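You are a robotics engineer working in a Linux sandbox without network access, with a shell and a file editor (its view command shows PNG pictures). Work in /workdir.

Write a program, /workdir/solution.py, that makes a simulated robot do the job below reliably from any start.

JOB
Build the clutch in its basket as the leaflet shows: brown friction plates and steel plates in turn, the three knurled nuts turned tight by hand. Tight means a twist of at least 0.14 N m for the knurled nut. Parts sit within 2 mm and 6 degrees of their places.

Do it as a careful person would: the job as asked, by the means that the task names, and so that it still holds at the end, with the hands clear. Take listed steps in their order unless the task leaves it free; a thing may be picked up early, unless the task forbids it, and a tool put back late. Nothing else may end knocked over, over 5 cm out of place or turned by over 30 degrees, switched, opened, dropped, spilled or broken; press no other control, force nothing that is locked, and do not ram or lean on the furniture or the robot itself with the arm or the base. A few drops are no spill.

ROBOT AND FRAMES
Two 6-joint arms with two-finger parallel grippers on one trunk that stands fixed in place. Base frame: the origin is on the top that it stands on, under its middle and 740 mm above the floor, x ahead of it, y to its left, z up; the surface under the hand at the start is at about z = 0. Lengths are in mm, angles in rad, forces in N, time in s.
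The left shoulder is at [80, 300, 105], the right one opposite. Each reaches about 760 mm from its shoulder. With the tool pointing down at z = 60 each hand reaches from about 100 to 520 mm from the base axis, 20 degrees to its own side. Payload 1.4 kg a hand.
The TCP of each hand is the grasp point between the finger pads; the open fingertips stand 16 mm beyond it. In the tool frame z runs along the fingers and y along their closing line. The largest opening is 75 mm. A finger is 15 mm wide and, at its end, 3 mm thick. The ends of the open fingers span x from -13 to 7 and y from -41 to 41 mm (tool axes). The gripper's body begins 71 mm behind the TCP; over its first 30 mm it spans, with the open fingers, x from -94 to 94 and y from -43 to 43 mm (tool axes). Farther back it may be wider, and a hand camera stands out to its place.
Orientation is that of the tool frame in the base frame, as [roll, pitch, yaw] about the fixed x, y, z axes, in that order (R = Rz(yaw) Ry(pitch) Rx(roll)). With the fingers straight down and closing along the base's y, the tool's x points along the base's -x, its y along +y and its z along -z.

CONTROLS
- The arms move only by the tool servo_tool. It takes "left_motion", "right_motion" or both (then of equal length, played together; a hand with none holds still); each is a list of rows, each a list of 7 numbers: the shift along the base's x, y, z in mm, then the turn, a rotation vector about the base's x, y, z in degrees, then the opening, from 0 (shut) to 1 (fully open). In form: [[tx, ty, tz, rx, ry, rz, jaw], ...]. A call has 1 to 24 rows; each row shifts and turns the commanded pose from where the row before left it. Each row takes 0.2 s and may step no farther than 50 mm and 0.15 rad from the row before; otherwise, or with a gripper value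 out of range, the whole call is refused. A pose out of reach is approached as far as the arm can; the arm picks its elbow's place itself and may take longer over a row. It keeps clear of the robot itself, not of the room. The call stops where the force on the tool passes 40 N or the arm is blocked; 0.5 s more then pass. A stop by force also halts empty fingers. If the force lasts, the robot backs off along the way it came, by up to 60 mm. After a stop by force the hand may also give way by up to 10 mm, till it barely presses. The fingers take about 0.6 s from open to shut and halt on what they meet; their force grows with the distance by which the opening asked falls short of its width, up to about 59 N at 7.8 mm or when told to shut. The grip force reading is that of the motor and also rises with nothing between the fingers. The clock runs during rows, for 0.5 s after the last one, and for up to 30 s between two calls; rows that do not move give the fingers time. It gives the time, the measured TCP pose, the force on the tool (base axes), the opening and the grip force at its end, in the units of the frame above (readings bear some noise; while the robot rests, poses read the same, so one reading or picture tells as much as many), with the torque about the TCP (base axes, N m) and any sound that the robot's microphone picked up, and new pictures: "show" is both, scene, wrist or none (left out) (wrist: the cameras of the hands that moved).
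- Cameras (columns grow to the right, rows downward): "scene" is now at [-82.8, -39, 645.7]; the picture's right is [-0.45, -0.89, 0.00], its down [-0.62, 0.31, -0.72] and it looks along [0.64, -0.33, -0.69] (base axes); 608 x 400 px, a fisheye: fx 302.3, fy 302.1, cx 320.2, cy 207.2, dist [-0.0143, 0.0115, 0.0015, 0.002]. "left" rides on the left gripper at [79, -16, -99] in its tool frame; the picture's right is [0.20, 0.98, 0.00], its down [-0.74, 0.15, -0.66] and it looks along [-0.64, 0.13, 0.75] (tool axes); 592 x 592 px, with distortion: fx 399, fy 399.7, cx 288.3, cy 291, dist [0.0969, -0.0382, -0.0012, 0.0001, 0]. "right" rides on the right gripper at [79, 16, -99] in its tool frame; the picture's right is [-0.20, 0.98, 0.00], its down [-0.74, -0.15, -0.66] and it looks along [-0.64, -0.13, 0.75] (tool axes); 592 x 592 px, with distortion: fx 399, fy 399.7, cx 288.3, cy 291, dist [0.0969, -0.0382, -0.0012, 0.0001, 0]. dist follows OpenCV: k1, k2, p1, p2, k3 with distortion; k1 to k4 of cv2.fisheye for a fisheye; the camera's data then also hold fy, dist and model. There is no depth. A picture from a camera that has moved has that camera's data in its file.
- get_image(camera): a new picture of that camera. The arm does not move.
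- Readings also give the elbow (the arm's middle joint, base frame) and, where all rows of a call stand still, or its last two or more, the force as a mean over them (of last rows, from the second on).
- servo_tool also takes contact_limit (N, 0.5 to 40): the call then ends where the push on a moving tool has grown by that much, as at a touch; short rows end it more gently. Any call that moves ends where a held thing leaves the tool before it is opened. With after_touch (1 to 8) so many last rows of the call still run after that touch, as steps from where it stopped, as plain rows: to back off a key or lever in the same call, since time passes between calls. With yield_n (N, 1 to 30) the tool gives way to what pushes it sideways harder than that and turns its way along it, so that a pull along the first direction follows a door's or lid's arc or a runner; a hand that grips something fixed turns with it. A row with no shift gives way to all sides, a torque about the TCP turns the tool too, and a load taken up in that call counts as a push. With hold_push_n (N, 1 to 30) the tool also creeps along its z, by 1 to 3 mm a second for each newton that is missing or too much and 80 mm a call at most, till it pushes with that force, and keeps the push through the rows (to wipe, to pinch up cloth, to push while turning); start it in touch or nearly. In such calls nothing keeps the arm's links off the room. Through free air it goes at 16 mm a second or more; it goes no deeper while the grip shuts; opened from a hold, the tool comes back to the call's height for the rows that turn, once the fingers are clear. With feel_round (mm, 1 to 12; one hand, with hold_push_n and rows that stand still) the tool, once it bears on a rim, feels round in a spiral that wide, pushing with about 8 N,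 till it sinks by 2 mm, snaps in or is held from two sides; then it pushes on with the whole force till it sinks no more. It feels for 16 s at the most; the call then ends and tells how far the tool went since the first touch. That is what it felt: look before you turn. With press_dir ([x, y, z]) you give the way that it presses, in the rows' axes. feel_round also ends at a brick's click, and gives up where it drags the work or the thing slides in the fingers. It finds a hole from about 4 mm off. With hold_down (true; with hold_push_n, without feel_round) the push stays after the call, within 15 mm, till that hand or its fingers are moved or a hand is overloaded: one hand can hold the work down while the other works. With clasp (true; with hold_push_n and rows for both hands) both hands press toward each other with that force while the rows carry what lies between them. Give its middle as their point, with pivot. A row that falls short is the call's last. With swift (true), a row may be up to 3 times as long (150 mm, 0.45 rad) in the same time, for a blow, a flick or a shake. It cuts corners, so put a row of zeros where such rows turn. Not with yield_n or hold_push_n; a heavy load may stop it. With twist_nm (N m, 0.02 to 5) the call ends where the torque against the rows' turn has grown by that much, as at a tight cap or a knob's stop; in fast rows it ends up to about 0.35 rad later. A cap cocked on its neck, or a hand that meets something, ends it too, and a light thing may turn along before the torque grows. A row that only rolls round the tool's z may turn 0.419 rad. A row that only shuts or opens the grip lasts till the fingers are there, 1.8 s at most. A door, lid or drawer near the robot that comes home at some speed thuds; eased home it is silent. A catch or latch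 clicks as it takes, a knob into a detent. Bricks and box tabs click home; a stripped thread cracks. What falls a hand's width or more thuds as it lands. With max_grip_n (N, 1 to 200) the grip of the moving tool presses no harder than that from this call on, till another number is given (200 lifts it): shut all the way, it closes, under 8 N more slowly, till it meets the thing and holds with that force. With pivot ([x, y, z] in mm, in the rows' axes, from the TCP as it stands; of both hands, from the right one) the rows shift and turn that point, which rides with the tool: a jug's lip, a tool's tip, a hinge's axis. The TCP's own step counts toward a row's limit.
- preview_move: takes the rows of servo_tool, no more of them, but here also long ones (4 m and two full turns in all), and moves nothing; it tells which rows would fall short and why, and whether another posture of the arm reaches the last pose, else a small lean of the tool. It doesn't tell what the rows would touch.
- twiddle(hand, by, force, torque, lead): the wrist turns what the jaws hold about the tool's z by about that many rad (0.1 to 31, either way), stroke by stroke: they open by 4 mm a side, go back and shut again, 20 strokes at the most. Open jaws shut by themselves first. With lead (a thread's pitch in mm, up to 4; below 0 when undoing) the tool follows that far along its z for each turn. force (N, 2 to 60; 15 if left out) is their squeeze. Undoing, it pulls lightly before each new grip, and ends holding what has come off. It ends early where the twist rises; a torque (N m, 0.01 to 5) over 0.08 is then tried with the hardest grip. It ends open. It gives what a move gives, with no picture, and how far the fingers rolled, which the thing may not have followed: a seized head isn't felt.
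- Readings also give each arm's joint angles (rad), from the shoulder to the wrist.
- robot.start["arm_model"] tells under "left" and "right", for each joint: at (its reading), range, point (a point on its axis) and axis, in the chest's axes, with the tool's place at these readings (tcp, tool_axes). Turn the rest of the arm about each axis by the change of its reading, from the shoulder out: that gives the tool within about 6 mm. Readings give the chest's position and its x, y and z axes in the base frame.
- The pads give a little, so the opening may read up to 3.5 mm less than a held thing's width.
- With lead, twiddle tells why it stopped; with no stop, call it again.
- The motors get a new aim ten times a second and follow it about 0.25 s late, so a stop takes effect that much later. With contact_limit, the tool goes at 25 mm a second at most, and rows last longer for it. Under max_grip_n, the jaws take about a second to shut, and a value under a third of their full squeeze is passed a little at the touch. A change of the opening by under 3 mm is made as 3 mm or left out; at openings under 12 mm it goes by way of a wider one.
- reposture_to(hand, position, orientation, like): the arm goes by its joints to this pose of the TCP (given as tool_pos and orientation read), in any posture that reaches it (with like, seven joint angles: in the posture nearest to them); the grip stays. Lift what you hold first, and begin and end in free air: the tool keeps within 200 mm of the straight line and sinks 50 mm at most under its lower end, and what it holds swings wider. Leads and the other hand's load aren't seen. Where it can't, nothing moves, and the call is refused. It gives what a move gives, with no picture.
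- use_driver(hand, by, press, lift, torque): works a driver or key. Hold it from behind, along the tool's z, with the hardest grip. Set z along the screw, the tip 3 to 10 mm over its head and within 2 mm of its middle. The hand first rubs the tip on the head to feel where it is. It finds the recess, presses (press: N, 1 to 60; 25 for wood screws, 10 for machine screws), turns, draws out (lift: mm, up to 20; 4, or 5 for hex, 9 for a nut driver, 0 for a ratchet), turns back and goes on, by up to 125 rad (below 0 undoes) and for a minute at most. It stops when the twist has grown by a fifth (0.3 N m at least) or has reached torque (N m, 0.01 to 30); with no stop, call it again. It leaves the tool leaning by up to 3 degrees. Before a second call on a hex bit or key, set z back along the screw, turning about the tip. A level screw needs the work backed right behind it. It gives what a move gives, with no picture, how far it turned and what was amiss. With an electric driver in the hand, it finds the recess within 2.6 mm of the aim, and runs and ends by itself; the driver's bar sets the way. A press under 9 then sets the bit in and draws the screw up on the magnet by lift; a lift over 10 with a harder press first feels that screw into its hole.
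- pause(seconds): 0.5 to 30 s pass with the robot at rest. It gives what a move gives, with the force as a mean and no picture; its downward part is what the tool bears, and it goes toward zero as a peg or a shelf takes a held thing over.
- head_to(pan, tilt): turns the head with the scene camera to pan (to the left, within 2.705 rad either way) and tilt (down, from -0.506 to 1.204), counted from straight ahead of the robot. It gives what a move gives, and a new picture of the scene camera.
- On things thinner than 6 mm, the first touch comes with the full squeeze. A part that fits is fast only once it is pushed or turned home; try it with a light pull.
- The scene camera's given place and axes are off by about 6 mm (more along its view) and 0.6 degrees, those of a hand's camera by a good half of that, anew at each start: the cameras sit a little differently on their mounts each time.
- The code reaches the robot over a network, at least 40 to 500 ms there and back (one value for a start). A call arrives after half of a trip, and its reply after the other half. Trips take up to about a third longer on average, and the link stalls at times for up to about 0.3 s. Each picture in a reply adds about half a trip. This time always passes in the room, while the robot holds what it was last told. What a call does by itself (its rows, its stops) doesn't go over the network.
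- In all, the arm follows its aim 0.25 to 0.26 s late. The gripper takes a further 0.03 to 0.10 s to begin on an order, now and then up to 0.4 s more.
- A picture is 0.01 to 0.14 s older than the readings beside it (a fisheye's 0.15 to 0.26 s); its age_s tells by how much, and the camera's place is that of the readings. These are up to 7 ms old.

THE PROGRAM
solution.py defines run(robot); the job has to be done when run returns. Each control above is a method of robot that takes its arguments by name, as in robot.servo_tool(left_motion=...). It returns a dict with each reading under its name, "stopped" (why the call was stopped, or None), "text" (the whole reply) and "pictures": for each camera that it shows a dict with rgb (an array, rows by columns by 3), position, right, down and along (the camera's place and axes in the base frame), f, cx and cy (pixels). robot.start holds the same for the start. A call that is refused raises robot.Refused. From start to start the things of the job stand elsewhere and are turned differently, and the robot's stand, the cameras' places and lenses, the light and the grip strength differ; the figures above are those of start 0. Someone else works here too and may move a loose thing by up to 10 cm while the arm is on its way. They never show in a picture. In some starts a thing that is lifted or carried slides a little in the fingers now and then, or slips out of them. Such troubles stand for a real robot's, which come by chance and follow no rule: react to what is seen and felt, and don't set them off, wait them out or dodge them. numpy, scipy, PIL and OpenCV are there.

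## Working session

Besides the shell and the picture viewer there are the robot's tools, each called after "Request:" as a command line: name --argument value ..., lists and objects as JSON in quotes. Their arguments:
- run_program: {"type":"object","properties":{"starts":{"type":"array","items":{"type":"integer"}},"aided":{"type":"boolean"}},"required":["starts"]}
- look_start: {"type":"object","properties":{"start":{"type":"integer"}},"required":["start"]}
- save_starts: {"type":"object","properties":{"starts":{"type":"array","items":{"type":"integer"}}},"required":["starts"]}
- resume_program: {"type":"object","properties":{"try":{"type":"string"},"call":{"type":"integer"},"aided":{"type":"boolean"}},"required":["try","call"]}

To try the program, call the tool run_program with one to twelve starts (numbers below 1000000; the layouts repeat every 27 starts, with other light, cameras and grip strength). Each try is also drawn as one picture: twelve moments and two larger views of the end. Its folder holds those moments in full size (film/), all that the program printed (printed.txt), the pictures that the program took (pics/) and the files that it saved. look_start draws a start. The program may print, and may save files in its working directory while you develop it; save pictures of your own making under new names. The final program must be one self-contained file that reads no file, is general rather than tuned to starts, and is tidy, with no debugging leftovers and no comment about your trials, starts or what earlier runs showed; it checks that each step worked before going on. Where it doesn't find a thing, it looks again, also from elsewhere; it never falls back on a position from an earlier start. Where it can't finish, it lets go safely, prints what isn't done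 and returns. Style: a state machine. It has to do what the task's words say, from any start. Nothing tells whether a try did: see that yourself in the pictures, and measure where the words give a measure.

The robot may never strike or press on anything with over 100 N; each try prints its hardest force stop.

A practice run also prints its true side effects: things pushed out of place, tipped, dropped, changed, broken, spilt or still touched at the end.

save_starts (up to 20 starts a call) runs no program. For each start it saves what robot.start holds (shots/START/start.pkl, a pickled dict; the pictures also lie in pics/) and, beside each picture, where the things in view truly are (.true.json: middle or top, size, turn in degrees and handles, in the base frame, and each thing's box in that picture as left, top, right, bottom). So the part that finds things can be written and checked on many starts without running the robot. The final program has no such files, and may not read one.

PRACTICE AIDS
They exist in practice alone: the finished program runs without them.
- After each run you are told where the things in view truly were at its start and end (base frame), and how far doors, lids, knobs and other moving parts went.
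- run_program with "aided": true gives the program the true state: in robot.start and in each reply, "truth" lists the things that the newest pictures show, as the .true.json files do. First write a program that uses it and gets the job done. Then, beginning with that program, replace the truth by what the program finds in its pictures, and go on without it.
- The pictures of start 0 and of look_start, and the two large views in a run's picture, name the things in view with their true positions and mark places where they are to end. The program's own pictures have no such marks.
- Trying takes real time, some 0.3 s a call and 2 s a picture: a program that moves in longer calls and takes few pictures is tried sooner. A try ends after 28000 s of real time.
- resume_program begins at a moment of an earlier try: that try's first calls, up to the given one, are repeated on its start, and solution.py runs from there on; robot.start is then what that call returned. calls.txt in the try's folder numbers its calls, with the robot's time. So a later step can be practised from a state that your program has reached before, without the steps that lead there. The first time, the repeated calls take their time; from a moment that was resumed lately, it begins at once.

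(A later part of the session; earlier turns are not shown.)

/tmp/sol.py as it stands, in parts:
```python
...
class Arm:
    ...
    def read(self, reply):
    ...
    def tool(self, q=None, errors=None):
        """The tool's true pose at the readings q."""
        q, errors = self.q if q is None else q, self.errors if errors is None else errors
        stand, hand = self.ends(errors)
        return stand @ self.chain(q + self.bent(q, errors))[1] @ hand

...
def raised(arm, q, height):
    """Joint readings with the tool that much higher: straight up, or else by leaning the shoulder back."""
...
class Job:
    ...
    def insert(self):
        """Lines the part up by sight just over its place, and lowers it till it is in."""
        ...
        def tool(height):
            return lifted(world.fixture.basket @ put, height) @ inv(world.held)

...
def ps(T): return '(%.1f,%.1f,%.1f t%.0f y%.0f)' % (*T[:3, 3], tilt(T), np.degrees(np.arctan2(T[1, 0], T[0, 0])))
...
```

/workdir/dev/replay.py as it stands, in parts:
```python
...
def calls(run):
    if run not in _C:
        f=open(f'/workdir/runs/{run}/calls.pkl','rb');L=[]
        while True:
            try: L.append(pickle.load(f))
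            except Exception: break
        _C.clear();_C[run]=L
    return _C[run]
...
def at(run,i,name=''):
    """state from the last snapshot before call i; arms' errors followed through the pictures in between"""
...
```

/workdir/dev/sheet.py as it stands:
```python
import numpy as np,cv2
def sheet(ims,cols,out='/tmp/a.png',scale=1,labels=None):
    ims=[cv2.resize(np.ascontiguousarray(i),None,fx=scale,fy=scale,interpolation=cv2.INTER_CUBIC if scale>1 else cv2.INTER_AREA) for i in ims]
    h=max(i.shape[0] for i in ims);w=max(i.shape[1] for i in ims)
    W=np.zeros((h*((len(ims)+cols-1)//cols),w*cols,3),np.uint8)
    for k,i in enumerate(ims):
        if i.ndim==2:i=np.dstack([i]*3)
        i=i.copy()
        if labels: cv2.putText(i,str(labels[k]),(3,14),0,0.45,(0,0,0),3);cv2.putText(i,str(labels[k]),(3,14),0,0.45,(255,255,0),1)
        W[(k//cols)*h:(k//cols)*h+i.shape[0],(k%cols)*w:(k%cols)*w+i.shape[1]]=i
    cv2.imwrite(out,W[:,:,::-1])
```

```bash
cd /workdir && cat src/h_job.py
```

```text
# ---------------------------------------------------------------- the job

@dataclass
class Step:
    """One part's place in the clutch. The heights are those of the part's underside."""
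    kind: Kind
    at: np.ndarray
    floor: float                # where it rests in the end
    rim: float                  # where it first meets something
    release: tuple              # the lowest and the highest at which it may be let go

    def pose(self, basket, height=None):
        return basket @ pose(None, (*self.at[:2], (height or self.floor) + self.kind.half))

    def goal(self, basket):
        low, high = self.release
        return Goal(self.pose(basket, low), self.rim - low, STUD_TOP + 12 - low, high - low, seat=True)


def leaflet_steps():
    middle, steps, z = np.zeros(2), [], STACK_FLOOR
    for kind in [FRICTION, STEEL] * 3 + [FRICTION]:
        steps.append(Step(kind, middle, z, 62, (59.5, 65)))
        z += 2 * kind.half
    steps.append(Step(PRESSURE, middle, z, STUD_TOP, (z, z + 12)))
    steps.append(Step(BEARING, middle, z + 15, z + 20, (z + 15, z + 18.5)))
    steps.append(Step(PIN, middle, z + 16.1, z + 25, (z + 16.1, z + 21)))
    steps += [Step(SPRING, post, z + 6, STUD_TOP, (z + 6, z + 20)) for post in POSTS]
    steps += [Step(RETAINER, post, z + 34, STUD_TOP, (z + 34, z + 39)) for post in POSTS]
    steps += [Step(NUT, post, z + 38.3, STUD_TOP, (STUD_TOP - 1.7,) * 2) for post in POSTS]
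    return steps


PARKED = np.array([-1.7, 0.05, 1.5, 1.45, pi / 2, 0.0])
DETOUR = 30.0                   # what it costs to put a part down and take it anew
TIGHT = 0.14                    # N m
NUT_FREE = 36.0                 # the opening at which the fingers turn freely round a nut


class Job:
    """The state machine. Each state does its part and returns the next state."""

    def __init__(self, robot):
        self.robot, self.world = robot, World(robot)
        self.todo = leaflet_steps()
        self.arm = self.world.right
        self.part = self.plan = self.hold = None
        self.outlooks, self.rounds, self.troubles = {}, 0, 0

    def run(self):
        state = self.prepare
        while state:
            try:
                state = state()
            except (Trouble, self.robot.Refused) as trouble:
                print('Trouble:', trouble)
                self.troubles += 1
                state = self.recover if self.troubles < 25 else None if state == self.finish else self.finish
        left = [step.kind for step in self.todo]
        if left:
            print('Not done:', ', '.join('%d x %s' % (left.count(kind), kind.name) for kind in dict.fromkeys(left)))

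    # -- moves that the states share

    def travel(self, arm, q):
        world = self.world
        load = (world.load.kind, world.held) if world.load else None
        arm.follow(Space(world.solids(arm)).route(arm, q, load))
        if arm.cut_short:
            raise Trouble('the %s arm did not get through: %s' % (arm.hand, arm.cut_short))

    def rise(self, arm, height):
        """Lifts the hand straight out of its work."""
        q = arm.angles(arm.aim)
        arm.follow([raised(arm, q, h) for h in np.linspace(0, height, 4)[1:]], step=14)

    def engage(self, arm):
        """Parks the other arm, and lets this one learn its errors on the basket if it hasn't yet."""
        for other in self.world.arms:
            if other is not arm and norm(other.q - PARKED) > 0.3:
                self.travel(other, PARKED)
        self.arm = arm
        if arm.calibrated:
            return
        for distance, rolls in ((330, (0, 40, -40)), (250, (70, 45)), (250, (-70, -45)), (380, (20, -20))):
            if (distance < 350 or not arm.calibrated) and self.turn_to(arm, 40 * UP, distance, rolls):
                self.world.look(arm)
        if not arm.calibrated:
            raise Trouble('the %s hand does not see the basket' % arm.hand)

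    def turn_to(self, arm, p, distance, rolls=(0, 45, -45, 90, -90)):
        """Brings a hand's camera to where it sees p; tells whether there is such a place."""
        space, arm.jaw = Space(self.world.solids(arm)), OPEN
        for q in viewpoints(arm, p, distance, rolls):
            if space.room(arm, q, OPEN, OPEN) > (15 if arm.calibrated else 35) and space.clear(arm, q, p):
                self.travel(arm, q)
                return True
        return False

    def scan(self, arm, least=3):
        """Looks at the largest stretch of bench that has not been seen; tells whether there was one."""
        world, arm.jaw = self.world, OPEN
        wanted = ~world.seen & world.likely(self.rounds)
        if arm not in self.outlooks:
            self.outlooks[arm] = outlooks(arm, Space(world.solids(arm)), CELLS[wanted], self.rounds)
        choices = self.outlooks[arm]
        gains = [covered(arm, q, CELLS[wanted]).sum() for q in choices]
        if not choices or max(gains) < least:
            return False
        best = np.argmax([gain / (1 + 0.3 * norm(q - arm.q)) for gain, q in zip(gains, choices)])
        self.engage(arm)
        self.travel(arm, choices.pop(best))
        world.perceive(arm)
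        return True

    def miss(self, part, radius):
        """A part is not where it was thought to be, and has to be looked for."""
        self.world.forget(part, radius)
        self.outlooks = {}
        return self.choose

    def sight(self):
        """Looks at the part in the hand and at what lies under it."""
        view = self.world.look(self.arm)
        if not self.holding() or not self.world.weigh(view, self.arm):
            raise Trouble('the %s is not in the fingers as it should be' % self.part.kind.name)
        return view

    def holding(self):
        return -5 < self.arm.width - self.plan.grip.width < 4

    # -- planning

    def goals(self, arm, part):
        """Where a part may go next."""
        world, step = self.world, self.todo[0]
        due = part.kind is step.kind and not any(p is not part and in_clutch(p) for p in world.loose())
        goals = [step.goal(world.fixture.basket)] if due and (arm is world.right or part.kind is not NUT) else []
        goals += world.spots(arm, part, np.eye(3), DETOUR * (1 + part.moves) * due)
        if tilt(part.T) > 100 and not part.kind.either_way and part.kind in SMALL:
            goals += world.spots(arm, part, ry(pi / 2), 3 * DETOUR)
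        return goals

    def plan_for(self, part):
        world, best = self.world, None
        for arm in world.arms:
            extra = 0 if arm is self.arm else 4
            bound = (best.cost if best else np.inf) - extra - 6 * (arm is world.left)
            if bound > 0 and norm((part.p - arm.base())[:2]) < 760:
                plan = make_plan(arm, part, self.goals(arm, part), world.solids(arm, part), bound)
                if plan:
                    plan.cost += extra + 6 * (arm is world.left)
                    best = plan
        return best

    def topmost(self, part):
        """The part that has to be moved first in order to get at this one."""
        passed = [part]
        while True:
            above = [p for p in self.world.loose() if p not in passed and lies_on(p, passed[-1])]
            if not above:
                return passed[-1]
            passed.append(max(above, key=lambda p: p.p[2]))

    # -- states

    def prepare(self):
        world = self.world
        world.find_bench()
        for arm in world.arms:
            if not world.find_mount(arm, self.robot.start['pictures'][arm.hand]):
                self.travel(arm, folded(0))
                world.find_mount(arm, arm.play([], 0, show='wrist')['pictures'][arm.hand])
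        self.engage(world.right)
        return self.survey

    def survey(self):
        return self.survey if self.scan(self.world.right, 30) else self.choose

    def search(self):
        """Looks on for a part that is missing; in the end all over again, from other sides and farther out."""
        world = self.world
        if not any(self.scan(arm) for arm in sorted(world.arms, key=lambda arm: arm is not self.arm)):
            self.rounds, self.outlooks, world.seen[:] = self.rounds + 1, {}, False
            world.ghosts = []
            if self.rounds > 5:
                print('No', self.todo[0].kind.name, 'is to be found')
                return self.finish
        return self.choose

    def choose(self):
        world = self.world
        if not self.todo:
            return self.finish
        parts = [p for p in world.loose() if in_clutch(p)] or world.loose(self.todo[0].kind)
        if not parts:
            return self.search

        def effort(part):
            reach = norm((part.p - world.right.base())[:2])
            return 200 * part.tries + 400 * (self.topmost(part) is not part) + abs(reach - 330) + 3 * tilt(part.T) % 540

        self.part = self.topmost(min(parts, key=effort))
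        if self.part.tries >= 4:
            world.ghosts.append(self.part)
            return self.miss(self.part, 0)
        return self.inspect

    def inspect(self):
        """Looks at the part from above, till the way to take it is settled."""
        world, part = self.world, self.part
        self.plan = self.plan_for(part) if part.sure > 1 else None
        for _ in range(5):
            if self.plan:
                arm, grip, hover = self.plan.arm, self.plan.grip, None
                self.engage(arm)
                arm.jaw, q = grip.loose, arm.solve(self.plan.take @ inv(grip.held), -0.05)
                self.travel(arm, raised(arm, q, HOVER))
            else:
                arm = min(world.arms, key=lambda a: norm((part.p - a.base())[:2]) - 250 * (a is world.right))
                self.engage(arm)
                rolls = np.roll((0, 60, -60, 30, -30, 90, -90), -part.tries)[:3]
                if not any(self.turn_to(arm, part.p, distance, rolls) for distance in (180, 230, 300)):
                    part.tries += 1
                    raise Trouble('the %s cannot be looked at' % part.kind.name)
            view, had_plan = world.perceive(arm), self.plan
            if part not in world.parts:
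                return self.miss(part, 150)
            seat = self.todo[0].pose(world.fixture.basket)
            if part.kind is NUT is self.todo[0].kind and part.tries < 3 and sits(part.T, seat, 9):
                return self.run_down
            if part.kind is self.todo[0].kind and sits(part.T, seat):
                return self.check
            if self.topmost(part) is not part:
                return self.choose
            if had_plan and part.view is view.given and renew(self.plan, part, world.solids(arm, part)):
                return self.grasp
            self.plan = self.plan_for(part) if part.view is view.given or not had_plan else None
            if not self.plan and not had_plan:
                return self.make_room
        part.tries += 1
        raise Trouble('the %s does not show well enough' % part.kind.name)

    def make_room(self):
        """Moves a neighbour aside where the fingers can't get at a part."""
        part = self.part
        part.tries += 1
        gaps = {p: norm((p.p - part.p)[:2]) - p.kind.radius - part.kind.radius for p in self.world.loose() if p is not part}
        for other in sorted((p for p in gaps if gaps[p] < 60 and p.moves < 2), key=gaps.get):
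            if self.plan_for(self.topmost(other)):
                self.part = self.topmost(other)
                return self.inspect
        raise Trouble('there is no way to take the %s' % part.kind.name)

    def grasp(self):
        world, arm, part, grip = self.world, self.arm, self.part, self.plan.grip
        tool = self.plan.take @ inv(grip.held)
        q = arm.solve(tool, -0.05)
        part.barred.append(tool)
        part.tries += 1
        arm.follow([raised(arm, q, h) for h in (28, 12, 4, -1.5)], step=13)
        if not arm.cut_short:
            arm.settle(tool, 2, 1.3, 2)
        if arm.cut_short or norm(gap(tool, arm.tool())[:3]) > 3.5:
            raise Trouble('the fingers did not get round the %s' % part.kind.name)
        arm.grip(grip.squeeze, max_grip_n=200)
        if not self.holding():
            arm.grip(grip.loose)
            raise Trouble('the fingers missed the %s' % part.kind.name)
        world.load, world.held = part, grip.held.copy()
        world.held[::2, 3] = (inv(arm.tool()) @ self.plan.take)[::2, 3]
        self.rise(arm, max(HOVER, STUD_TOP + 15 - part.p[2] + part.kind.half) if in_clutch(part) else HOVER)
        self.sight()
        part.barred, part.tries = [], part.tries - 1
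        return self.carry

    def carry(self):
        """Brings the part over the best place for it, as it lies in the fingers."""
        world, arm, part, plan = self.world, self.arm, self.part, self.plan
        plan.grip = Grip(world.held, plan.grip.width, plan.grip.loose)
        options = []
        for goal in self.goals(arm, part):
            cost = goal.cost + slant_cost(part.kind, plan.grip, goal) + 100 * (goal.seat and part.tries > 1)
            if cost < min([option[0] for option in options] + [np.inf]):
                more, put = best_put(arm, part.kind, plan.grip, goal, Space(world.solids(arm), goal.T[:3, 3]))
                options.append((cost + more, goal, put))
        cost, plan.goal, plan.put = min(options + [(np.inf, None, None)], key=lambda option: option[0])
        if cost == np.inf:
            raise Trouble('there is no place for the %s' % part.kind.name)
        height = plan.goal.hover - (plan.put - plan.goal.T)[2, 3]
        self.travel(arm, raised(arm, arm.solve(plan.put @ inv(world.held)), height))
        return self.insert if plan.goal.seat else self.put_down

    def put_down(self):
        world, arm, part, put = self.world, self.arm, self.part, self.plan.put
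        self.sight()
        q = arm.solve(put @ inv(world.held), -0.05)
        if q is None:
            return self.carry
        arm.follow([raised(arm, q, h) for h in (28, 12, 4, -3)], step=10)
        self.let_go(HOVER)
        part.T, part.sure, part.moves, part.tries = put, 1.1, part.moves + 1, 0
        world.perceive(arm)
        return self.choose

    def let_go(self, height):
        self.arm.grip(self.plan.grip.loose)
        self.world.load = None
        self.rise(self.arm, height)

    def insert(self):
        """Lines the part up by sight just over its place, and lowers it till it is in."""
        world, arm, part, plan = self.world, self.arm, self.part, self.plan
        above = max(plan.goal.entry - (plan.put - plan.goal.T)[2, 3], 0) + 3
        put, dropped = inv(world.fixture.basket) @ plan.put, part.kind in (FRICTION, STEEL)

        def tool(height):
            return lifted(world.fixture.basket @ put, height) @ inv(world.held)

        self.sight()
        if norm(gap(plan.grip.held, world.held) / [4, 4, 4, 0.12, 0.12, 0.12]) > 1:
            raise Trouble('the %s has slid in the fingers' % part.kind.name)
        for _ in range(5):
            arm.glide(tool(above + 5), tool(above))
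            self.sight()
            arm.glide(tool(above - 1), tool(above - 3), tool(-1.5 if dropped else -3), step=5)
            if dropped and not self.holding():
                break
            self.sight()
            off = gap(tool(0) @ world.held, part.T)
            if off[2] < (3.5 if part.kind in PLATES else 1.5) and norm(off[:2]) < (1.1 if part.kind is NUT else 1.8):
                break
            self.rise(arm, above + 10 - off[2])
        else:
            part.tries += 2
            raise Trouble('the %s does not go into its place' % part.kind.name)
        if part.kind is NUT:
            return self.start_thread
        self.let_go(STUD_TOP + 12 - self.todo[0].release[0] - (part.kind.half if part.kind in SMALL else 0))
        return self.check

    def start_thread(self):
        """Turns the nut onto its thread with the grip that has brought it."""
        world, arm = self.world, self.arm
        arm.play(screwing(arm, arm.tool(arm.angles(arm.aim)) @ world.held, world.held), 0, twist_nm=0.2)
        self.part.T = arm.tool() @ world.held
        arm.grip(NUT_FREE)
        world.load = None
        self.rise(arm, 10)
        return self.run_down

    def stroke(self, height, force, twist, fine=False):
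        """Grips the nut anew and turns it; gives how far it has gone down, and whether the twist has ended the stroke."""
        arm, (held, turn) = self.arm, self.hold
        nut = self.todo[0].pose(self.world.fixture.basket, height) @ turn
        path = screwing(arm, nut, held, 0.3)
        arm.play([q for q in path[::-1] if q[5] < arm.q[5] - 0.05] or path[:1], swift=True)
        arm.grip(0, max_grip_n=force)
        gripped, roll = abs(arm.width - 2 * NUT.radius) < 4, arm.q[5]
        if gripped:
            arm.play(screwing(arm, nut, held, 0.05)[1:23] if fine else path[1:], 0, swift=not fine, twist_nm=twist)
        stopped, turned = arm.cut_short, arm.q[5] - roll
        arm.grip(NUT_FREE, max_grip_n=200)
        if not gripped or (stopped and 'torque' not in stopped):
            raise Trouble('the nut could not be turned')
        return PITCH * turned / (2 * pi), bool(stopped)

    def nut_height(self, height):
        """Sees how high the nut, thought to be at a height, stands on its stud."""
        world, part, step = self.world, self.part, self.todo[0]
        part.T = step.pose(world.fixture.basket, height)
        fit = refit(world.look(self.arm), part, spread(0.4, 2, 0.7, 1))
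        if fit.score < 0.33:
            raise Trouble('the nut is not to be seen on its stud')
        part.T = fit.T
        return part.p[2] - NUT.half

    def run_down(self):
        """Turns the nut down with light, long strokes till it meets its retainer."""
        world, arm, step = self.world, self.world.right, self.todo[0]
        height = self.part.p[2] - NUT.half
        nut = step.pose(world.fixture.basket, height)
        self.engage(arm)
        self.hold, arm.jaw = widest_stroke(arm, nut), NUT_FREE
        q = min(screwing(arm, nut @ self.hold[1], self.hold[0]), key=lambda q: abs(q[5] - arm.q[5]))
        if norm(gap(arm.tool(q), arm.tool())[:2]) > 12:
            self.travel(arm, raised(arm, q, 25))
        arm.glide(lifted(arm.tool(q), 6), arm.tool(q))
        height, idle = self.nut_height(height), 0
        while idle < 3:
            gone, stopped = 0.0, False
            for _ in range(8):
                if not stopped and gone < np.clip(height - step.floor + 0.5, 1, 2.6):
                    down, stopped = self.stroke(height - gone, 12, 0.1)
                    gone += down
            before, height = height, self.nut_height(height - gone)
            if height < step.floor + 1.5 and (stopped or before - height < 0.4):
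                return self.tighten
            idle += before - height < 0.4
        self.part.tries += 1
        raise Trouble('the nut does not run down its stud')

    def tighten(self):
        """Turns the nut on with a firm grip till the twist is well over what is asked."""
        for force in np.linspace(30, 44, 10):
            if self.stroke(self.part.p[2] - NUT.half, force, 1.5 * TIGHT, fine=True)[1]:
                self.rise(self.arm, 25)
                return self.done
        self.part.tries += 1
        raise Trouble('the nut does not get tight')

    def check(self):
        """Sees whether the part sits in its place; if not, it counts as loose again."""
        world, arm, part, step = self.world, self.arm, self.part, self.todo[0]
        best = Fit(part.T)
        for rolls in (None, (0, 30, -30), (70, -70, 45, -45)):
            part.T = step.pose(world.fixture.basket)
            if rolls and not self.turn_to(arm, part.p, 190, rolls):
                continue
            view = world.look(arm)
            seat = step.pose(world.fixture.basket)
            fit = world.seated(view, part, seat)
            part.T, part.sure, part.view, part.score = fit.T, view.scale(part.p), view.given, fit.score
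            if fit.score > FOUND and sits(fit.T, seat):
                return self.done
            best = max(best, fit, key=lambda f: f.score)
        part.T, part.tries = best.T, part.tries + 1
        if best.score < FOUND:
            self.miss(part, 250)
        raise Trouble('the %s does not sit in its place' % part.kind.name)

    def done(self):
        self.part.built, self.troubles = True, 0
        self.todo.pop(0)
        return self.choose

    def recover(self):
        """Gets the hand clear. A part that is still in it goes on its way; one that has left it is looked for."""
        world, arm = self.world, self.arm
        if not world.furniture or arm.mount is None:
            return self.prepare
        part, tool = world.load, arm.tool()
        over_basket, holds = norm(tool[:2, 3]) < 75, part and self.holding()
        lowest = (tool @ world.held)[2, 3] - part.kind.half if holds else tool[2, 3] - 16
        if lowest < (STUD_TOP + 8 if over_basket else 35):
            self.rise(arm, STUD_TOP + 14 - lowest if over_basket else HOVER)
        if not part:
            return self.choose
        if holds and self.holding():
            world.weigh(world.look(arm), arm)
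            return self.carry
        world.load, part.T = None, tool @ world.held
        if over_basket and part.kind is self.todo[0].kind and part.kind is not NUT:
            return self.check
        self.miss(part, 250)
        return self.survey

    def finish(self):
        """Puts down what is still held, and takes the hand away."""
        world, arm = self.world, self.arm
        if world.load:
            for goal in world.spots(arm, world.load, np.eye(3)):
                q = arm.solve(pose(arm.tool()[:3, :3], goal.T[:3, 3] + arm.tool()[:3, 3] - world.load.p))
                if q is not None:
                    self.travel(arm, raised(arm, q, HOVER))
                    arm.follow([q], step=10)
                    break
            self.let_go(HOVER)
        if world.furniture:
            self.travel(arm, folded(arm.q[0]))


def in_clutch(part):
    return norm(part.p[:2]) < 62 and part.p[2] > 25


def run(robot):
    Job(robot).run()
```

```bash
cd /workdir && ls dev runs && cat dev/trace.py dev/m_full.py dev/m_try.py dev/logproxy.py dev/replay.py dev/lg.sh dev/around.sh dev/crop.py dev/ed.py
```

```text
dev:
__pycache__
around.sh
cal.pkl
calls.py
cam.py
crop.py
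dims.py
dry.py
ed.py
exp1.py
exp2.py
exp_common.py
kin.py
kin0.py
lay.py
lg.sh
logproxy.py
ls.py
m_basket.py
m_cal.py
m_finger.py
m_full.py
m_nut.py
m_plates.py
m_small.py
m_survey.py
m_try.py
measure.py
p4.pkl
ptest.py
replay.py
shape.py
sheet.py
sol.py
soldev.py
stagecache.py
startkeys.pkl
stats.py
trace.py

runs:
002_start1
004_start1
005_start1
006_start1
007_start1
007_start28
007_start55
008_start9
009_start1
010_start1
010_start28
010_start55
010_start9
011_start24
011_start7
012_start0
012_start1
012_start11
012_start12
012_start14
012_start15
012_start16
012_start19
012_start23
012_start4
012_start8
012_start9
013_start10
013_start11
013_start13
013_start18
013_start6
014_start11
014_start13
014_start2
014_start6
015_start13
016_start27
016_start29
016_start31
016_start33
016_start35
016_start40
016_start45
016_start53
import sys as _sys, resource as _res, traceback as _tb
_L = {'f': None, 'robot': None}
def log(*a):
    if _L['f'] is None: _L['f'] = open(_L.get('path', 'log.txt'), 'w')
    r = _L['robot']; print('#%d t%.0f c%.0f' % (r.n, r.last.get('clock', 0), _tm.process_time()), *a, file=_L['f'], flush=True)
SHORT = {FRICTION: 'F', STEEL: 'S', PRESSURE: 'PP', BEARING: 'bear', PIN: 'pin', SPRING: 'spr', RETAINER: 'ret', NUT: 'nut', None: '-'}
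def ps(T): return '(%.1f,%.1f,%.1f t%.0f y%.0f)' % (*T[:3, 3], tilt(T), np.degrees(np.arctan2(T[1, 0], T[0, 0])))
def pp(p): return SHORT[p.kind] + ps(p.T) + 's%.1f' % p.sure
def gs(d): return '[%.1f %.1f %.1f|%.1f %.1f %.1f]' % (*d[:3], *np.degrees(d[3:]))
def wrap(cls, name, before=None, after=None):
    f = getattr(cls, name) if cls else globals()[name]
    def g(*a, **k):
        c = before(*a, **k) if before else None
        r = f(*a, **k)
        if after: after(r, c, *a, **k)
        return r
    g.__name__ = name
    if cls: setattr(cls, name, g)
    else: globals()[name] = g
def _state(name):
    def b(job):
        log('==', name, pp(job.part) + true_of(job.part) if job.part and name in ('inspect', 'grasp', 'make_room') else '', 'todo%d' % len(job.todo) if name == 'choose' else '')
        if name in ('choose', 'run_down', 'insert', 'check', 'recover') and _L.get('snap', True): snapshot(job, name)
    wrap(Job, name, b)
for _n in 'prepare search choose inspect make_room grasp carry put_down insert start_thread run_down tighten check recover finish'.split(): _state(_n)
_CONST = {**{SHORT[k]: k for k in PLATES + SMALL}, **{n: globals()[n] for n in 'WALL BINS POLE LEAFLET ARM_PLATE'.split()}}
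class _P(_pk.Pickler):
    def persistent_id(s, o):
        if isinstance(o, Proxy) or o is _L['robot']: return 'robot'
        for k, v in _CONST.items():
            if o is v: return k
        if type(o).__module__ == __name__ and isinstance(o, type): return 'cls:' + o.__name__
        if o is _mk: return 'cls:_mk'
    def reducer_override(s, o):
        if type(o).__name__ in ('Job', 'Fixture', 'World', 'Arm', 'Part', 'Step', 'Plan', 'Grip', 'Goal'): return _mk, (type(o).__name__,), o.__dict__
        return NotImplemented
def _mk(n): return object.__new__(globals()[n])
class _U(_pk.Unpickler):
    def persistent_load(s, k): return _L['robot'] if k == 'robot' else globals()[k[4:]] if k.startswith('cls:') else _CONST[k]
def snapshot(job, name):
    try: _snapshot(job, name)
    except Exception as e: log('snapshot failed', e)
def _snapshot(job, name):
    o, job.outlooks = job.outlooks, {}
    _os.makedirs('snap', exist_ok=True)
    with open('snap/%04d_%s.pkl' % (job.robot.n, name), 'wb') as f: _P(f).dump(job)
    job.outlooks = o
def restore(path):
    job = _U(open(path, 'rb')).load(); n = len(job.todo); job.todo = job.todo if _L.get('keep') else leaflet_steps()[-n:]; return job
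def _kit(r, c, w, view, arm, cov):
    m = view.ground(view.centre * [1, .7], 20); d = apply(r.T, m) - m
    log('   kit %.2f n%d shift %.1f %.1f %.1f' % (r.score, r.count, *d))
wrap(World, 'fixture_in', None, _kit)
def _perc(r, c, w, arm):
    new = [p for p in w.parts if p not in c]; gone = [p for p in c if p not in w.parts]
    moved = [pp(p) for p in c if p in w.parts and norm(p.p - c[p][:3, 3]) > 2]
    log('   perceive', arm.hand[0], '+', ' '.join(map(pp, new)), '-', ' '.join(map(pp, gone)), '~', ' '.join(moved))
wrap(World, 'perceive', lambda w, arm: {p: p.T for p in w.parts}, _perc)
wrap(World, 'weigh', lambda w, v, a: w.held, lambda r, c, w, v, a: log('   weigh', r, '%.2f' % _L.get('rate', 0), gs(gap(c, w.held)), 'part', ps(w.load.T), 'w%.1f' % a.width, 'F', a.force, true_of(w.load)))
wrap(None, 'refit', None, lambda r, c, *a, **k: _L.__setitem__('rate', r.score))
wrap(World, 'seated', None, lambda r, c, w, v, p, seat: log('   seated', SHORT[p.kind], '%.2f n%d' % (r.score, r.count), ps(r.T), 'off', gs(gap(seat, r.T)), true_of(p), 'turn %.1f' % np.degrees(gap(pose(), w.fixture.basket)[5])))
def _plan(r, c, job, part):
    log('   plan', pp(part), None if not r else '%s cost %.1f slant %.0f w%.0f held %s q %s -> %s %s' % (r.arm.hand[0], r.cost, r.grip.slant, r.grip.width, r.grip.held[:3, 3], r.arm.solve(r.take @ inv(r.grip.held), -.1), 'seat' if r.goal.seat else 'spot', ps(r.put)))
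wrap(Job, 'plan_for', None, _plan)
wrap(Arm, 'grip', None, lambda r, c, a, w, **k: (w != NUT_FREE and k.get('max_grip_n', 200) == 200) and log('   grip %.0f -> %.1f tool %s' % (w, a.width, ps(a.tool()))))
wrap(Arm, 'play', None, lambda r, c, a, *x, **k: a.cut_short and log('   CUT', a.cut_short))
wrap(Job, 'stroke', None, lambda r, c, j, *a, **k: log('   stroke', np.round(a, 2), 'deg %.0f' % (r[0] * 360), r[1], 'tw %.2f' % _L.get('tw', 0), _L.get('F'), _L.get('err')))
def _tw(r, c, a, *x, **k):
    if 'twist_nm' in k: _L.update(tw=a.twist, F=a.force, err=gs(gap(a.reading, a.chain(x[0][-1])[1])) if x[0] else '')
wrap(Arm, 'play', None, _tw)
wrap(Job, 'nut_height', None, lambda r, c, j, h: log('   nut_height %.1f -> %.1f' % (h, r), '%.2f' % _L.get('rate', 0), ps(j.part.T), true_of(j.part), 'turn %.1f' % np.degrees(gap(pose(), j.world.fixture.basket)[5])))
def _tr(self, *a): Exception.__init__(self, *a); log('!! TROUBLE', *a)
Trouble.__init__ = _tr
def which(robot):
    key = np.array(robot.start['pictures']['scene']['position']) if 'scene' in robot.start['pictures'] else np.zeros(3)
    m = _pk.load(open('/workdir/dev/startkeys.pkl', 'rb'))
    return next((s for s, k in m.items() if norm(k - key) < .01), None)
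def summary(job):
    log('parts', ' '.join(map(pp, job.world.parts)))
    print('calls', job.robot.n, 'cpu %.0f' % _tm.process_time(), 'MB', _res.getrusage(0).ru_maxrss // 1024, 'todo', len(job.todo))
_SH = {'friction plate': 'F', 'steel clutch plate': 'S', 'clutch spring': 'spr', 'release bearing': 'bear', 'lifter pin': 'pin', 'knurled nut': 'nut', 'pressure plate': 'PP', 'spring retainer': 'ret'}
def startno(): return int(_os.getcwd().split('start')[-1].split('_')[0].split('/')[0])
def true_of(part):
    t = _L['robot'].last.get('truth')
    if not t: return ''
    t = t['things'] if isinstance(t, dict) else t
    b = next((x for x in t if 'basket' in x['name']), None)
    if b: _L['K'] = inv(pose(rz(radians(b['yaw'] + 90)), (*b['centre'][:2], 0)))
    if 'K' not in _L: return ''
    c = [(apply(_L['K'], x['centre']), x) for x in t if _SH.get(x['name']) == SHORT[part.kind]]
    if not c: return 'TRUE none'
    p, x = min(c, key=lambda c: norm(c[0] - part.p))
    return 'TRUE(%.1f,%.1f,%.1f t%s y%.0f z%s)' % (*p, x['tilt'], x['yaw'] + np.degrees(np.arctan2(_L['K'][1, 0], _L['K'][0, 0])), x['foot_top_z'])
def text(r): return ' '.join(str(r['text']).split())[:420]
def guarded(job, state=None, limit=3000):
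    choose = Job.choose
    Job.choose = lambda j: choose(j) if j.robot.last['clock'] < limit else j.finish
    if state: Job.prepare = getattr(Job, state)
    try: job.run()
    except Exception: log(_tb.format_exc()); print(_tb.format_exc()[-400:])
    summary(job)
def run(robot):
    robot = _L['robot'] = Proxy(robot); log('start', startno()); guarded(Job(robot), limit=2200)
def run(robot):
    n = startno(); robot = _L['robot'] = Proxy(robot); job = Job(robot); log('start', n)
    S = job.todo
    job.todo = {6: S[:4], 2: [S[k] for k in (7, 8, 9)], 11: [S[k] for k in (7, 10, 13, 16)], 13: [S[k] for k in (7, 11, 14, 17)], 18: [S[k] for k in (1, 0, 3)]}[n % 27]
    guarded(job, limit=520)

# ======== dev only
import pickle as _pk, time as _tm, os as _os
class Proxy:
    def __init__(s, robot):
        s._r = robot; s.start = robot.start; s.Refused = robot.Refused; s.n = 0; s._f = open('calls.pkl', 'wb'); s.last = robot.start
        _pk.dump(('start', {}, robot.start), s._f)
    def __getattr__(s, name):
        f = getattr(s._r, name)
        def call(**kw):
            s.n += 1
            try: r = f(**kw)
            except s._r.Refused as e:
                _pk.dump((name, kw, str(e)), s._f); s._f.flush(); raise
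            q = dict(r)
            if q.get('pictures'): q['pictures'] = {k: {**v, 'rgb': cv2.imencode('.png', v['rgb'])[1]} for k, v in q['pictures'].items()}
            _pk.dump((name, kw, q), s._f); s._f.flush(); s.last = r
            if name not in ('servo_tool', 'head_to'): log('   CALL', name, kw, text(r))
            return r
        return call
np.set_printoptions(precision=2, suppress=True, linewidth=170)
def draw(view, shape, T, img=None, scale=2, col=(0, 255, 0), but=None):
    if img is None: img = cv2.resize(view.rgb, None, fx=scale, fy=scale, interpolation=cv2.INTER_CUBIC)
    P, _ = view.edges(shape, T, but)
    if len(P):
        for u in (view.project(apply(T, P)) + .5) * scale - .5: cv2.circle(img, (int(u[0] * 16), int(u[1] * 16)), 12, col, -1, cv2.LINE_AA, 4)
    return img
"""Replays a run from a snapshot up to a call, open loop, with the current code: job,view,arm = at(run, call)"""
import sys,glob,pickle; sys.path.insert(0,'/workdir/dev')
import soldev as S; from soldev import *
from sheet import sheet
_C={}
def calls(run):
    if run not in _C:
        f=open(f'/workdir/runs/{run}/calls.pkl','rb');L=[]
        while True:
            try: L.append(pickle.load(f))
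            except Exception: break
        _C.clear();_C[run]=L
    return _C[run]
def reply(run,i):
    r=dict(calls(run)[i][2])
    if r.get('pictures'): r['pictures']={k:{**v,'rgb':cv2.imdecode(v['rgb'],1) if v['rgb'].ndim<3 else v['rgb']} for k,v in r['pictures'].items()}
    return r
class R:
    n=0;last={};Refused=KeyError
    def servo_tool(s,**k): return s.last
def load(run,i,name=''):
    rb=R();S._L.update(robot=rb,path='/tmp/x.txt',keep=True,snap=False)
    f=max(f for f in glob.glob(f'/workdir/runs/{run}/snap/*{name}.pkl') if int(f.split('/')[-1][:4])<i)
    return restore(f),int(f.split('/')[-1][:4]),rb
def at(run,i,name=''):
    """state from the last snapshot before call i; arms' errors followed through the pictures in between"""
    job,n,rb=load(run,i,name);w=job.world;view=None
    for k in range(n+1,i+1):
        nm,kw,r=calls(run)[k]
        if not isinstance(r,dict) or nm!='servo_tool': continue
        arm=w.right if 'right_motion' in kw else w.left;rb.last=reply(run,k);rb.n=k
        if r.get('pictures'): view=w.look(arm)
        else: arm.read(rb.last)
    return job,view,arm
def truth(run,i):
    r0=calls(run)[0][2];out=[]
    K=next((inv(pose(rz(radians(b['yaw']+90)),(*b['centre'][:2],0))) for c in calls(run) if isinstance(c[2],dict) for b in c[2].get('truth') or [] if 'basket' in b['name']))
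    return [(S._SH[t['name']],apply(K,t['centre']),t['tilt'],t['foot_top_z']) for t in calls(run)[i][2].get('truth') or [] if t['name'] in S._SH]
#!/bin/bash
# lg.sh run [from call] [to call]
awk -v a=${2:-0} -v b=${3:-99999} '/^#/{n=substr($1,2)+0} n>=a&&n<=b' /workdir/runs/$1/log.txt | grep -v " kit " | sed -E 's/^#([0-9]+) t[0-9]+ c[0-9]+ +/\1 /; s/ +/ /g' | grep -v "perceive . + - ~ $" | cut -c1-${W:-210}
#!/bin/bash
# around.sh RUN "pattern" [k-th] [before] [after]
n=$(grep "$2" /workdir/runs/$1/log.txt | sed -n "${3:-1}p" | cut -d# -f2 | cut -d' ' -f1)
/workdir/dev/lg.sh $1 $((n-${4:-8})) $((n+${5:-3}))
"""crop.py RUN [-w] calls... : crops at the fingers (or whole pictures with -w)"""
import sys; sys.path.insert(0,'/workdir/dev')
import pickle,cv2
from sheet import sheet
a=sys.argv[2:];whole='-w' in a;want=[int(x) for x in a if x!='-w']
f=open(f'/workdir/runs/{sys.argv[1]}/calls.pkl','rb');ims={};i=0
while i<=max(want):
    n,kw,r=pickle.load(f)
    if i in want:
        p=cv2.imdecode(list(r['pictures'].values())[0]['rgb'],1)[::-1,::-1];ims[i]=p if whole else p[230:450,180:420]
    i+=1
sheet([ims[i] for i in want],3 if whole else 4,scale=.85 if whole else 1.6,labels=want)
def sub(f,a,b,c=1):
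    f='/workdir/'+f; s=open(f).read(); assert a in s,(f,a); open(f,'w').write(s.replace(a,b,c))
```

```bash
cd /workdir && W=200 dev/lg.sh 016_start40 385 430
```

```text
386 == grasp ret(-190.6,168.5,1.9 t1 y85)s2.2TRUE(-191.0,168.0,2.0 t0 y-106 z[0.0, 4.0]) 
388 grip 0 -> 18.6 tool (-190.4,170.0,17.5 t180 y-95)
390 weigh True 0.63 [-1.1 -0.1 1.2|0.2 -2.2 0.0] part (-189.9,167.8,40.3 t1 y85) w18.6 F [-0.1 0.3 -0.6] TRUE(-190.0,167.0,41.0 t1 y-106 z[39.0, 44.0])
390 == carry 
391 == insert 
392 weigh True 0.57 [-0.3 -0.1 0.4|0.8 0.3 0.0] part (-11.7,24.6,114.9 t1 y70) w18.6 F [ 0.5 0. -0.6] TRUE(-12.0,23.0,117.0 t2 y-122 z[115.0, 120.0])
394 weigh True 0.57 [-0.4 -0.2 0.5|0.3 -0.1 0.0] part (-13.0,24.3,106.9 t0 y70) w18.6 F [0.9 1.5 0.8] TRUE(-14.0,23.0,110.0 t2 y-122 z[107.0, 112.0])
396 weigh True 0.63 [0.5 -0.2 -0.5|-0.5 -0.1 -0.0] part (-12.7,23.6,90.1 t0 y70) w18.6 F [-0.5 -0.2 0.9] TRUE(-14.0,22.0,92.0 t2 y-122 z[90.0, 95.0])
397 grip 29 -> 28.8 tool (-12.6,24.2,107.3 t178 y-110)
398 == check 
399 seated ret 0.63 n103 (-13.6,22.3,91.4 t0 y-0) off [-0.4 -0.7 0.9|-0.1 0.4 -0.0] TRUE(-14.0,22.0,91.0 t0 y-122 z[89.0, 93.0]) turn -0.1
399 == choose todo4
399 == inspect ret(135.1,215.0,22.0 t1 y-0)s2.0TRUE(135.0,215.0,22.0 t0 y-90 z[20.0, 24.0]) 
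399 plan ret(135.1,215.0,22.0 t1 y-0)s2.0 r cost 2.7 slant 0 w20 held [ 0.5 0. 11.5] q [0.72 1.03 0.63 1.42 1.57 1.79] -> seat (-13.2,-22.9,90.5 t0 y92)
401 == grasp ret(134.8,214.6,22.0 t1 y-0)s2.2TRUE(135.0,215.0,22.0 t0 y-90 z[20.0, 24.0]) 
404 !! TROUBLE the fingers did not get round the spring retainer
404 == recover 
405 == choose todo4
405 == inspect ret(-186.6,401.1,7.9 t34 y180)s0.9TRUE(126.0,212.0,22.0 t90 y-58 z[10.0, 34.0]) 
416 perceive l + - ret(-186.6,401.1,7.9 t34 y180)s0.9 ~ 
416 == choose todo4
416 == inspect ret(134.8,214.6,22.0 t1 y-0)s2.2TRUE(126.0,212.0,22.0 t90 y-58 z[10.0, 34.0]) 
416 plan ret(134.8,214.6,22.0 t1 y-0)s2.2 r cost 6.6 slant 0 w20 held [ 0.5 0. 11.5] q [ 0.89 1.03 0.63 1.42 1.58 -1.7 ] -> seat (-13.2,-22.9,90.5 t0 y92)
420 perceive r + - ret(134.8,214.6,22.0 t1 y-0)s2.2 ~ 
420 == choose todo4
420 == search 
422 == choose todo4
422 == search 
424 == choose todo4
424 == search 
426 == choose todo4
426 == search 
428 == choose todo4
428 == search 
430 == choose todo4
430 == search 
```

```bash
cd /workdir && grep -n "TROUBLE" runs/016_start45/log.txt | cut -c1-150; grep -n "TROUBLE" runs/016_start53/log.txt | cut -c1-150;  grep -n "TROUBLE" runs/016_start27/log.txt | cut -c1-150; grep -n "TROUBLE" runs/016_start33/log.txt | cut -c1-150
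```

```text
125:#105 t266 c62 !! TROUBLE the friction plate is not in the fingers as it should be
273:#218 t522 c113 !! TROUBLE the lifter pin does not sit in its place
316:#257 t591 c120 !! TROUBLE the lifter pin does not sit in its place
359:#288 t650 c126 !! TROUBLE the lifter pin does not sit in its place
386:#307 t686 c130 !! TROUBLE the lifter pin does not sit in its place
429:#339 t746 c136 !! TROUBLE the lifter pin does not sit in its place
630:#513 t1098 c167 !! TROUBLE the nut is not to be seen on its stud
783:#715 t1624 c186 !! TROUBLE there is no way to take the knurled nut
792:#717 t1629 c188 !! TROUBLE there is no way to take the knurled nut
801:#719 t1634 c190 !! TROUBLE there is no way to take the knurled nut
810:#721 t1638 c192 !! TROUBLE there is no way to take the knurled nut
886:#774 t1813 c206 !! TROUBLE the knurled nut does not show well enough
898:#784 t1853 c209 !! TROUBLE there is no way to take the knurled nut
907:#786 t1857 c211 !! TROUBLE there is no way to take the knurled nut
916:#788 t1861 c212 !! TROUBLE there is no way to take the knurled nut
1022:#849 t2037 c224 !! TROUBLE there is no way to take the knurled nut
1031:#851 t2042 c225 !! TROUBLE there is no way to take the knurled nut
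1040:#853 t2047 c227 !! TROUBLE there is no way to take the knurled nut
1049:#855 t2051 c229 !! TROUBLE there is no way to take the knurled nut
126:#101 t261 c77 !! TROUBLE the friction plate is not in the fingers as it should be
152:#123 t322 c105 !! TROUBLE the friction plate is not in the fingers as it should be
161:#128 t333 c107 !! TROUBLE the friction plate does not sit in its place
327:#253 t598 c161 !! TROUBLE the lifter pin does not sit in its place
354:#272 t630 c165 !! TROUBLE the lifter pin does not sit in its place
397:#303 t684 c171 !! TROUBLE the lifter pin does not sit in its place
424:#322 t716 c176 !! TROUBLE the lifter pin does not sit in its place
471:#360 t781 c186 !! TROUBLE the lifter pin does not sit in its place
494:#378 t812 c189 !! TROUBLE the right arm cannot reach that far
518:#398 t843 c193 !! TROUBLE the lifter pin does not sit in its place
561:#429 t905 c204 !! TROUBLE the lifter pin does not sit in its place
596:#462 t958 c210 !! TROUBLE the lifter pin does not go into its place
616:#477 t981 c213 !! TROUBLE the lifter pin does not sit in its place
758:#554 t1172 c248 !! TROUBLE the lifter pin cannot be looked at
762:#554 t1172 c248 !! TROUBLE the lifter pin cannot be looked at
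766:#554 t1172 c248 !! TROUBLE the lifter pin cannot be looked at
770:#554 t1172 c248 !! TROUBLE the lifter pin cannot be looked at
938:#645 t1426 c278 !! TROUBLE the right arm did not get through: row 18 (row 18: the arm would meet the robot's body; short by 6.0 mm and 0.035 rad)
1354:#873 t2062 c382 !! TROUBLE the lifter pin cannot be looked at
1358:#873 t2062 c382 !! TROUBLE the lifter pin cannot be looked at
1362:#873 t2062 c382 !! TROUBLE the lifter pin cannot be looked at
1366:#873 t2062 c382 !! TROUBLE the lifter pin cannot be looked at
72:#58 t139 c37 !! TROUBLE the friction plate is not in the fingers as it should be
271:#207 t448 c105 !! TROUBLE the release bearing does not go into its place
328:#249 t527 c117 !! TROUBLE the lifter pin does not sit in its place
355:#268 t558 c122 !! TROUBLE the lifter pin does not sit in its place
398:#300 t614 c130 !! TROUBLE the lifter pin does not sit in its place
425:#319 t645 c134 !! TROUBLE the lifter pin does not sit in its place
468:#350 t700 c142 !! TROUBLE the lifter pin does not sit in its place
495:#369 t731 c147 !! TROUBLE the lifter pin does not sit in its place
538:#400 t788 c156 !! TROUBLE the lifter pin does not sit in its place
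573:#433 t838 c161 !! TROUBLE the lifter pin does not go into its place
862:#762 t1523 c198 !! TROUBLE the knurled nut does not go into its place
421:#297 t638 c133 !! TROUBLE the lifter pin does not go into its place
457:#324 t682 c141 !! TROUBLE the lifter pin does not sit in its place
492:#357 t730 c147 !! TROUBLE the lifter pin does not go into its place
532:#389 t782 c156 !! TROUBLE the lifter pin does not sit in its place
834:#745 t1532 c199 !! TROUBLE the nut is not to be seen on its stud
886:#828 t1723 c206 !! TROUBLE the nut does not get tight
912:#853 t1763 c210 !! TROUBLE the nut is not to be seen on its stud
951:#889 t1824 c217 !! TROUBLE the nut is not to be seen on its stud
982:#915 t1871 c223 !! TROUBLE the nut is not to be seen on its stud
1036:#946 t1942 c230 !! TROUBLE the knurled nut does not show well enough
1053:#956 t1961 c232 !! TROUBLE the knurled nut does not show well enough
1070:#966 t1976 c235 !! TROUBLE the knurled nut does not show well enough
1087:#976 t1990 c237 !! TROUBLE the knurled nut does not show well enough
```

```bash
cd /workdir && cat > /tmp/c.py <<'E'
import sys; sys.path.insert(0,'/workdir/dev')
from replay import *
run=sys.argv[1]
for i in range(int(sys.argv[2]),int(sys.argv[3])+1):
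    nm,kw,r=calls(run)[i]
    h='right' if 'right_motion' in kw else 'left'
    rows=np.array(kw.get(h+'_motion',[[0]*7]))
    print(i,nm,len(rows),rows[:,:6].sum(0),'jaw %.0f'%(rows[-1,6]*75),{k:v for k,v in kw.items() if 'motion' not in k},end=' ')
    if isinstance(r,dict): print(np.array(r[h+'_tool_pos']),np.array(r[h+'_orientation']),r[h+'_width'],r[h+'_ft_force'],r['stopped'],r.get('sound') or '',[(k,r[k]) for k in r if 'reach' in k])
    else: print(r)
E
cp /tmp/c.py dev/cl.py; python dev/cl.py 016_start40 399 406; python dev/crop.py 016_start40 -w 401 420
```

```text
399 servo_tool 1 [0. 0. 0. 0. 0. 0.] jaw 29 {'show': 'wrist'} [ 272.  -122.6  126.7] [ 3.14  0.   -1.96] 28.8 [-0.3, 0.2, -0.7] None  []
400 servo_tool 19 [ 153.28  199.13  -41.89   15.45    2.72 -128.22] jaw 29 {} [426.2  78.2  89.4] [ 2.98 -0.03  2.08] 28.8 [-9.8, -8.3, -2.9] None  []
401 servo_tool 1 [0. 0. 0. 0. 0. 0.] jaw 29 {'show': 'wrist'} [426.6  78.2  90.4] [ 2.98 -0.03  2.08] 28.8 [-2.5, -1.5, -1.2] None  []
402 servo_tool 6 [ -0.06  -2.8  -49.26  -3.29   4.91  -0.24] jaw 29 {} [433.8  83.8  50.2] [ 3.03 -0.03  2.07] 28.4 [7.5, 6.0, 4.2] None  []
403 servo_tool 1 [-6.14 -6.39 -6.43 -1.67  1.82  0.09] jaw 29 {} [433.1  82.4  49.1] [ 3.04 -0.04  2.06] 28.4 [1.6, 2.1, 3.0] None  []
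404 servo_tool 1 [-5.52 -5.36 -6.19 -1.66  1.45  0.19] jaw 29 {} [429.3  78.4  46.9] [ 3.06 -0.03  2.06] 28.4 [6.7, 4.9, 4.9] None  []
405 servo_tool 6 [ 2.74  2.38 46.56  3.46 -3.99  0.  ] jaw 29 {} [424.2  72.7  70.5] [ 3.04 -0.02  2.07] 28.8 [-10.7, -9.5, -4.5] None  []
406 servo_tool 24 [-218.54 -655.15  130.32  -13.37   -1.47  -29.06] jaw 29 {} [ 198.4 -591.9  201.1] [3.11 0.24 1.57] 28.8 [2.9, -5.6, 4.1] None  []
```

View /tmp/a.png

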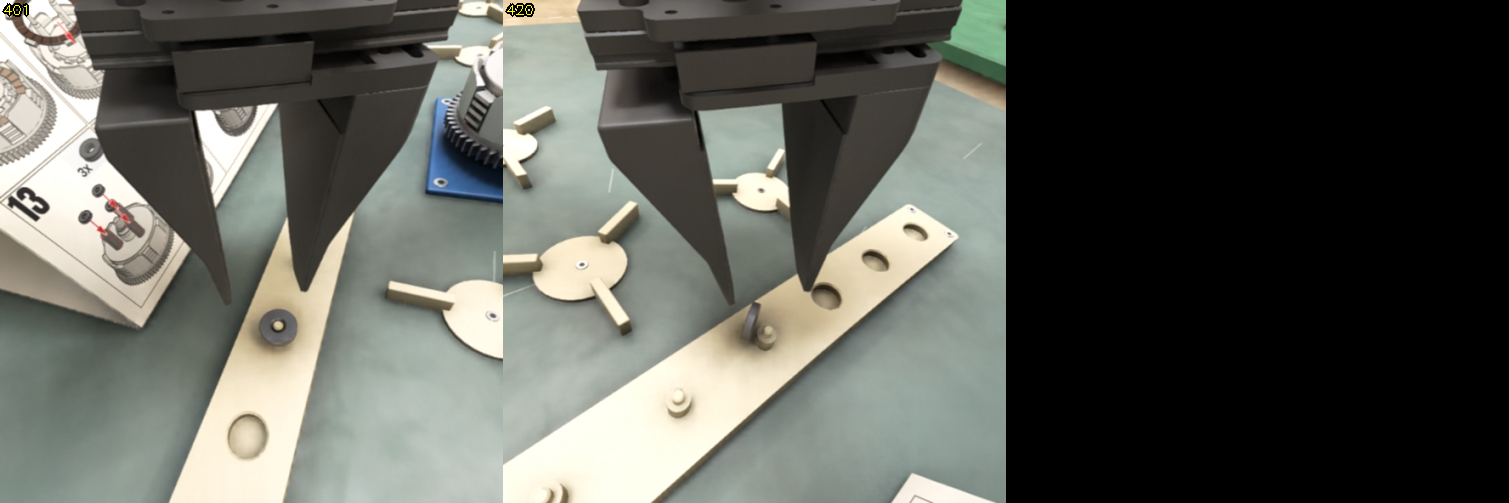

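```bash
cd /workdir && cat > /tmp/d.py <<'E'
import sys; sys.path.insert(0,'/workdir/dev')
from replay import *
run='016_start40'
job,view,arm=at(run,401)
for i in range(399,406):
    r=calls(run)[i][2]; arm.read(r); print(i,np.array(r['right_joint angles']),arm.q,ps(arm.tool()))
q=np.array([0.72,1.03,0.63,1.42,1.57,1.79])
for h in (45,28,12,4,0,-1.5): print(h,raised(arm,q,h),ps(arm.tool(raised(arm,q,h))))
print(np.array(calls(run)[402][1]['right_motion']))
print(np.array(calls(run)[400][1]['right_motion'])[-6:])
E
python /tmp/d.py
```

```text
399 [ 0.76  0.17  0.    1.64  1.34  1.56 -0.42] [ 0.76  0.17  1.64  1.34  1.56 -0.42] (-13.6,21.8,126.7 t177 y-110)
400 [0.72 0.94 0.   0.61 1.43 1.58 1.79] [0.72 0.94 0.61 1.43 1.58 1.79] (137.5,219.2,81.3 t174 y121)
401 [0.72 0.94 0.   0.61 1.43 1.58 1.79] [0.72 0.93 0.62 1.42 1.58 1.79] (137.9,219.2,82.2 t174 y121)
402 [0.72 1.04 0.   0.56 1.41 1.57 1.79] [0.72 1.04 0.57 1.41 1.57 1.79] (145.2,224.3,42.5 t177 y121)
403 [0.71 1.05 0.   0.57 1.42 1.56 1.79] [0.71 1.05 0.57 1.41 1.56 1.79] (144.5,222.9,41.5 t177 y120)
404 [0.71 1.05 0.   0.56 1.44 1.56 1.8 ] [0.71 1.05 0.56 1.44 1.56 1.8 ] (140.8,219.0,39.8 t179 y120)
405 [0.71 0.98 0.   0.61 1.45 1.57 1.78] [0.71 0.98 0.61 1.45 1.57 1.78] (135.6,213.6,63.3 t178 y121)
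45 [0.72 0.94 0.63 1.42 1.57 1.79] (136.8,218.8,78.1 t175 y121)
28 [0.72 0.97 0.63 1.42 1.57 1.79] (136.2,218.0,61.0 t177 y121)
12 [0.72 1.05 0.54 1.49 1.57 1.79] (134.1,215.8,45.0 t180 y121)
4 [0.72 1.04 0.6  1.44 1.57 1.79] (134.1,215.8,37.0 t180 y121)
0 [0.72 1.03 0.63 1.42 1.57 1.79] (134.1,215.8,33.0 t180 y121)
-1.5 [0.72 1.03 0.64 1.41 1.57 1.79] (134.1,215.8,31.5 t180 y121)
[[ 1.19 -0.35 -9.34 -0.57  1.21 -0.12  0.39]
 [ 0.95 -0.56 -9.42 -0.56  1.21 -0.12  0.39]
 [-0.5  -0.43 -8.3  -0.62  0.71 -0.    0.39]
 [-0.6  -0.52 -8.29 -0.62  0.71  0.    0.39]
 [-1.09 -1.01 -8.41 -0.93  1.07 -0.    0.39]
 [-0.01  0.08 -5.5   0.    0.    0.    0.39]]
[[ 11.37  11.49  -3.26   1.34   0.22  -7.51   0.39]
 [ 11.8   10.82  -3.4    1.41   0.28  -7.49   0.39]
 [ 12.16  10.06  -3.53   1.48   0.33  -7.48   0.39]
 [ 12.43   9.22  -3.67   1.56   0.39  -7.46   0.39]
 [ 12.62   8.3   -3.81   1.63   0.44  -7.44   0.39]
 [ -0.13  -0.12 -30.81  -2.31   2.63  -0.     0.39]]
```

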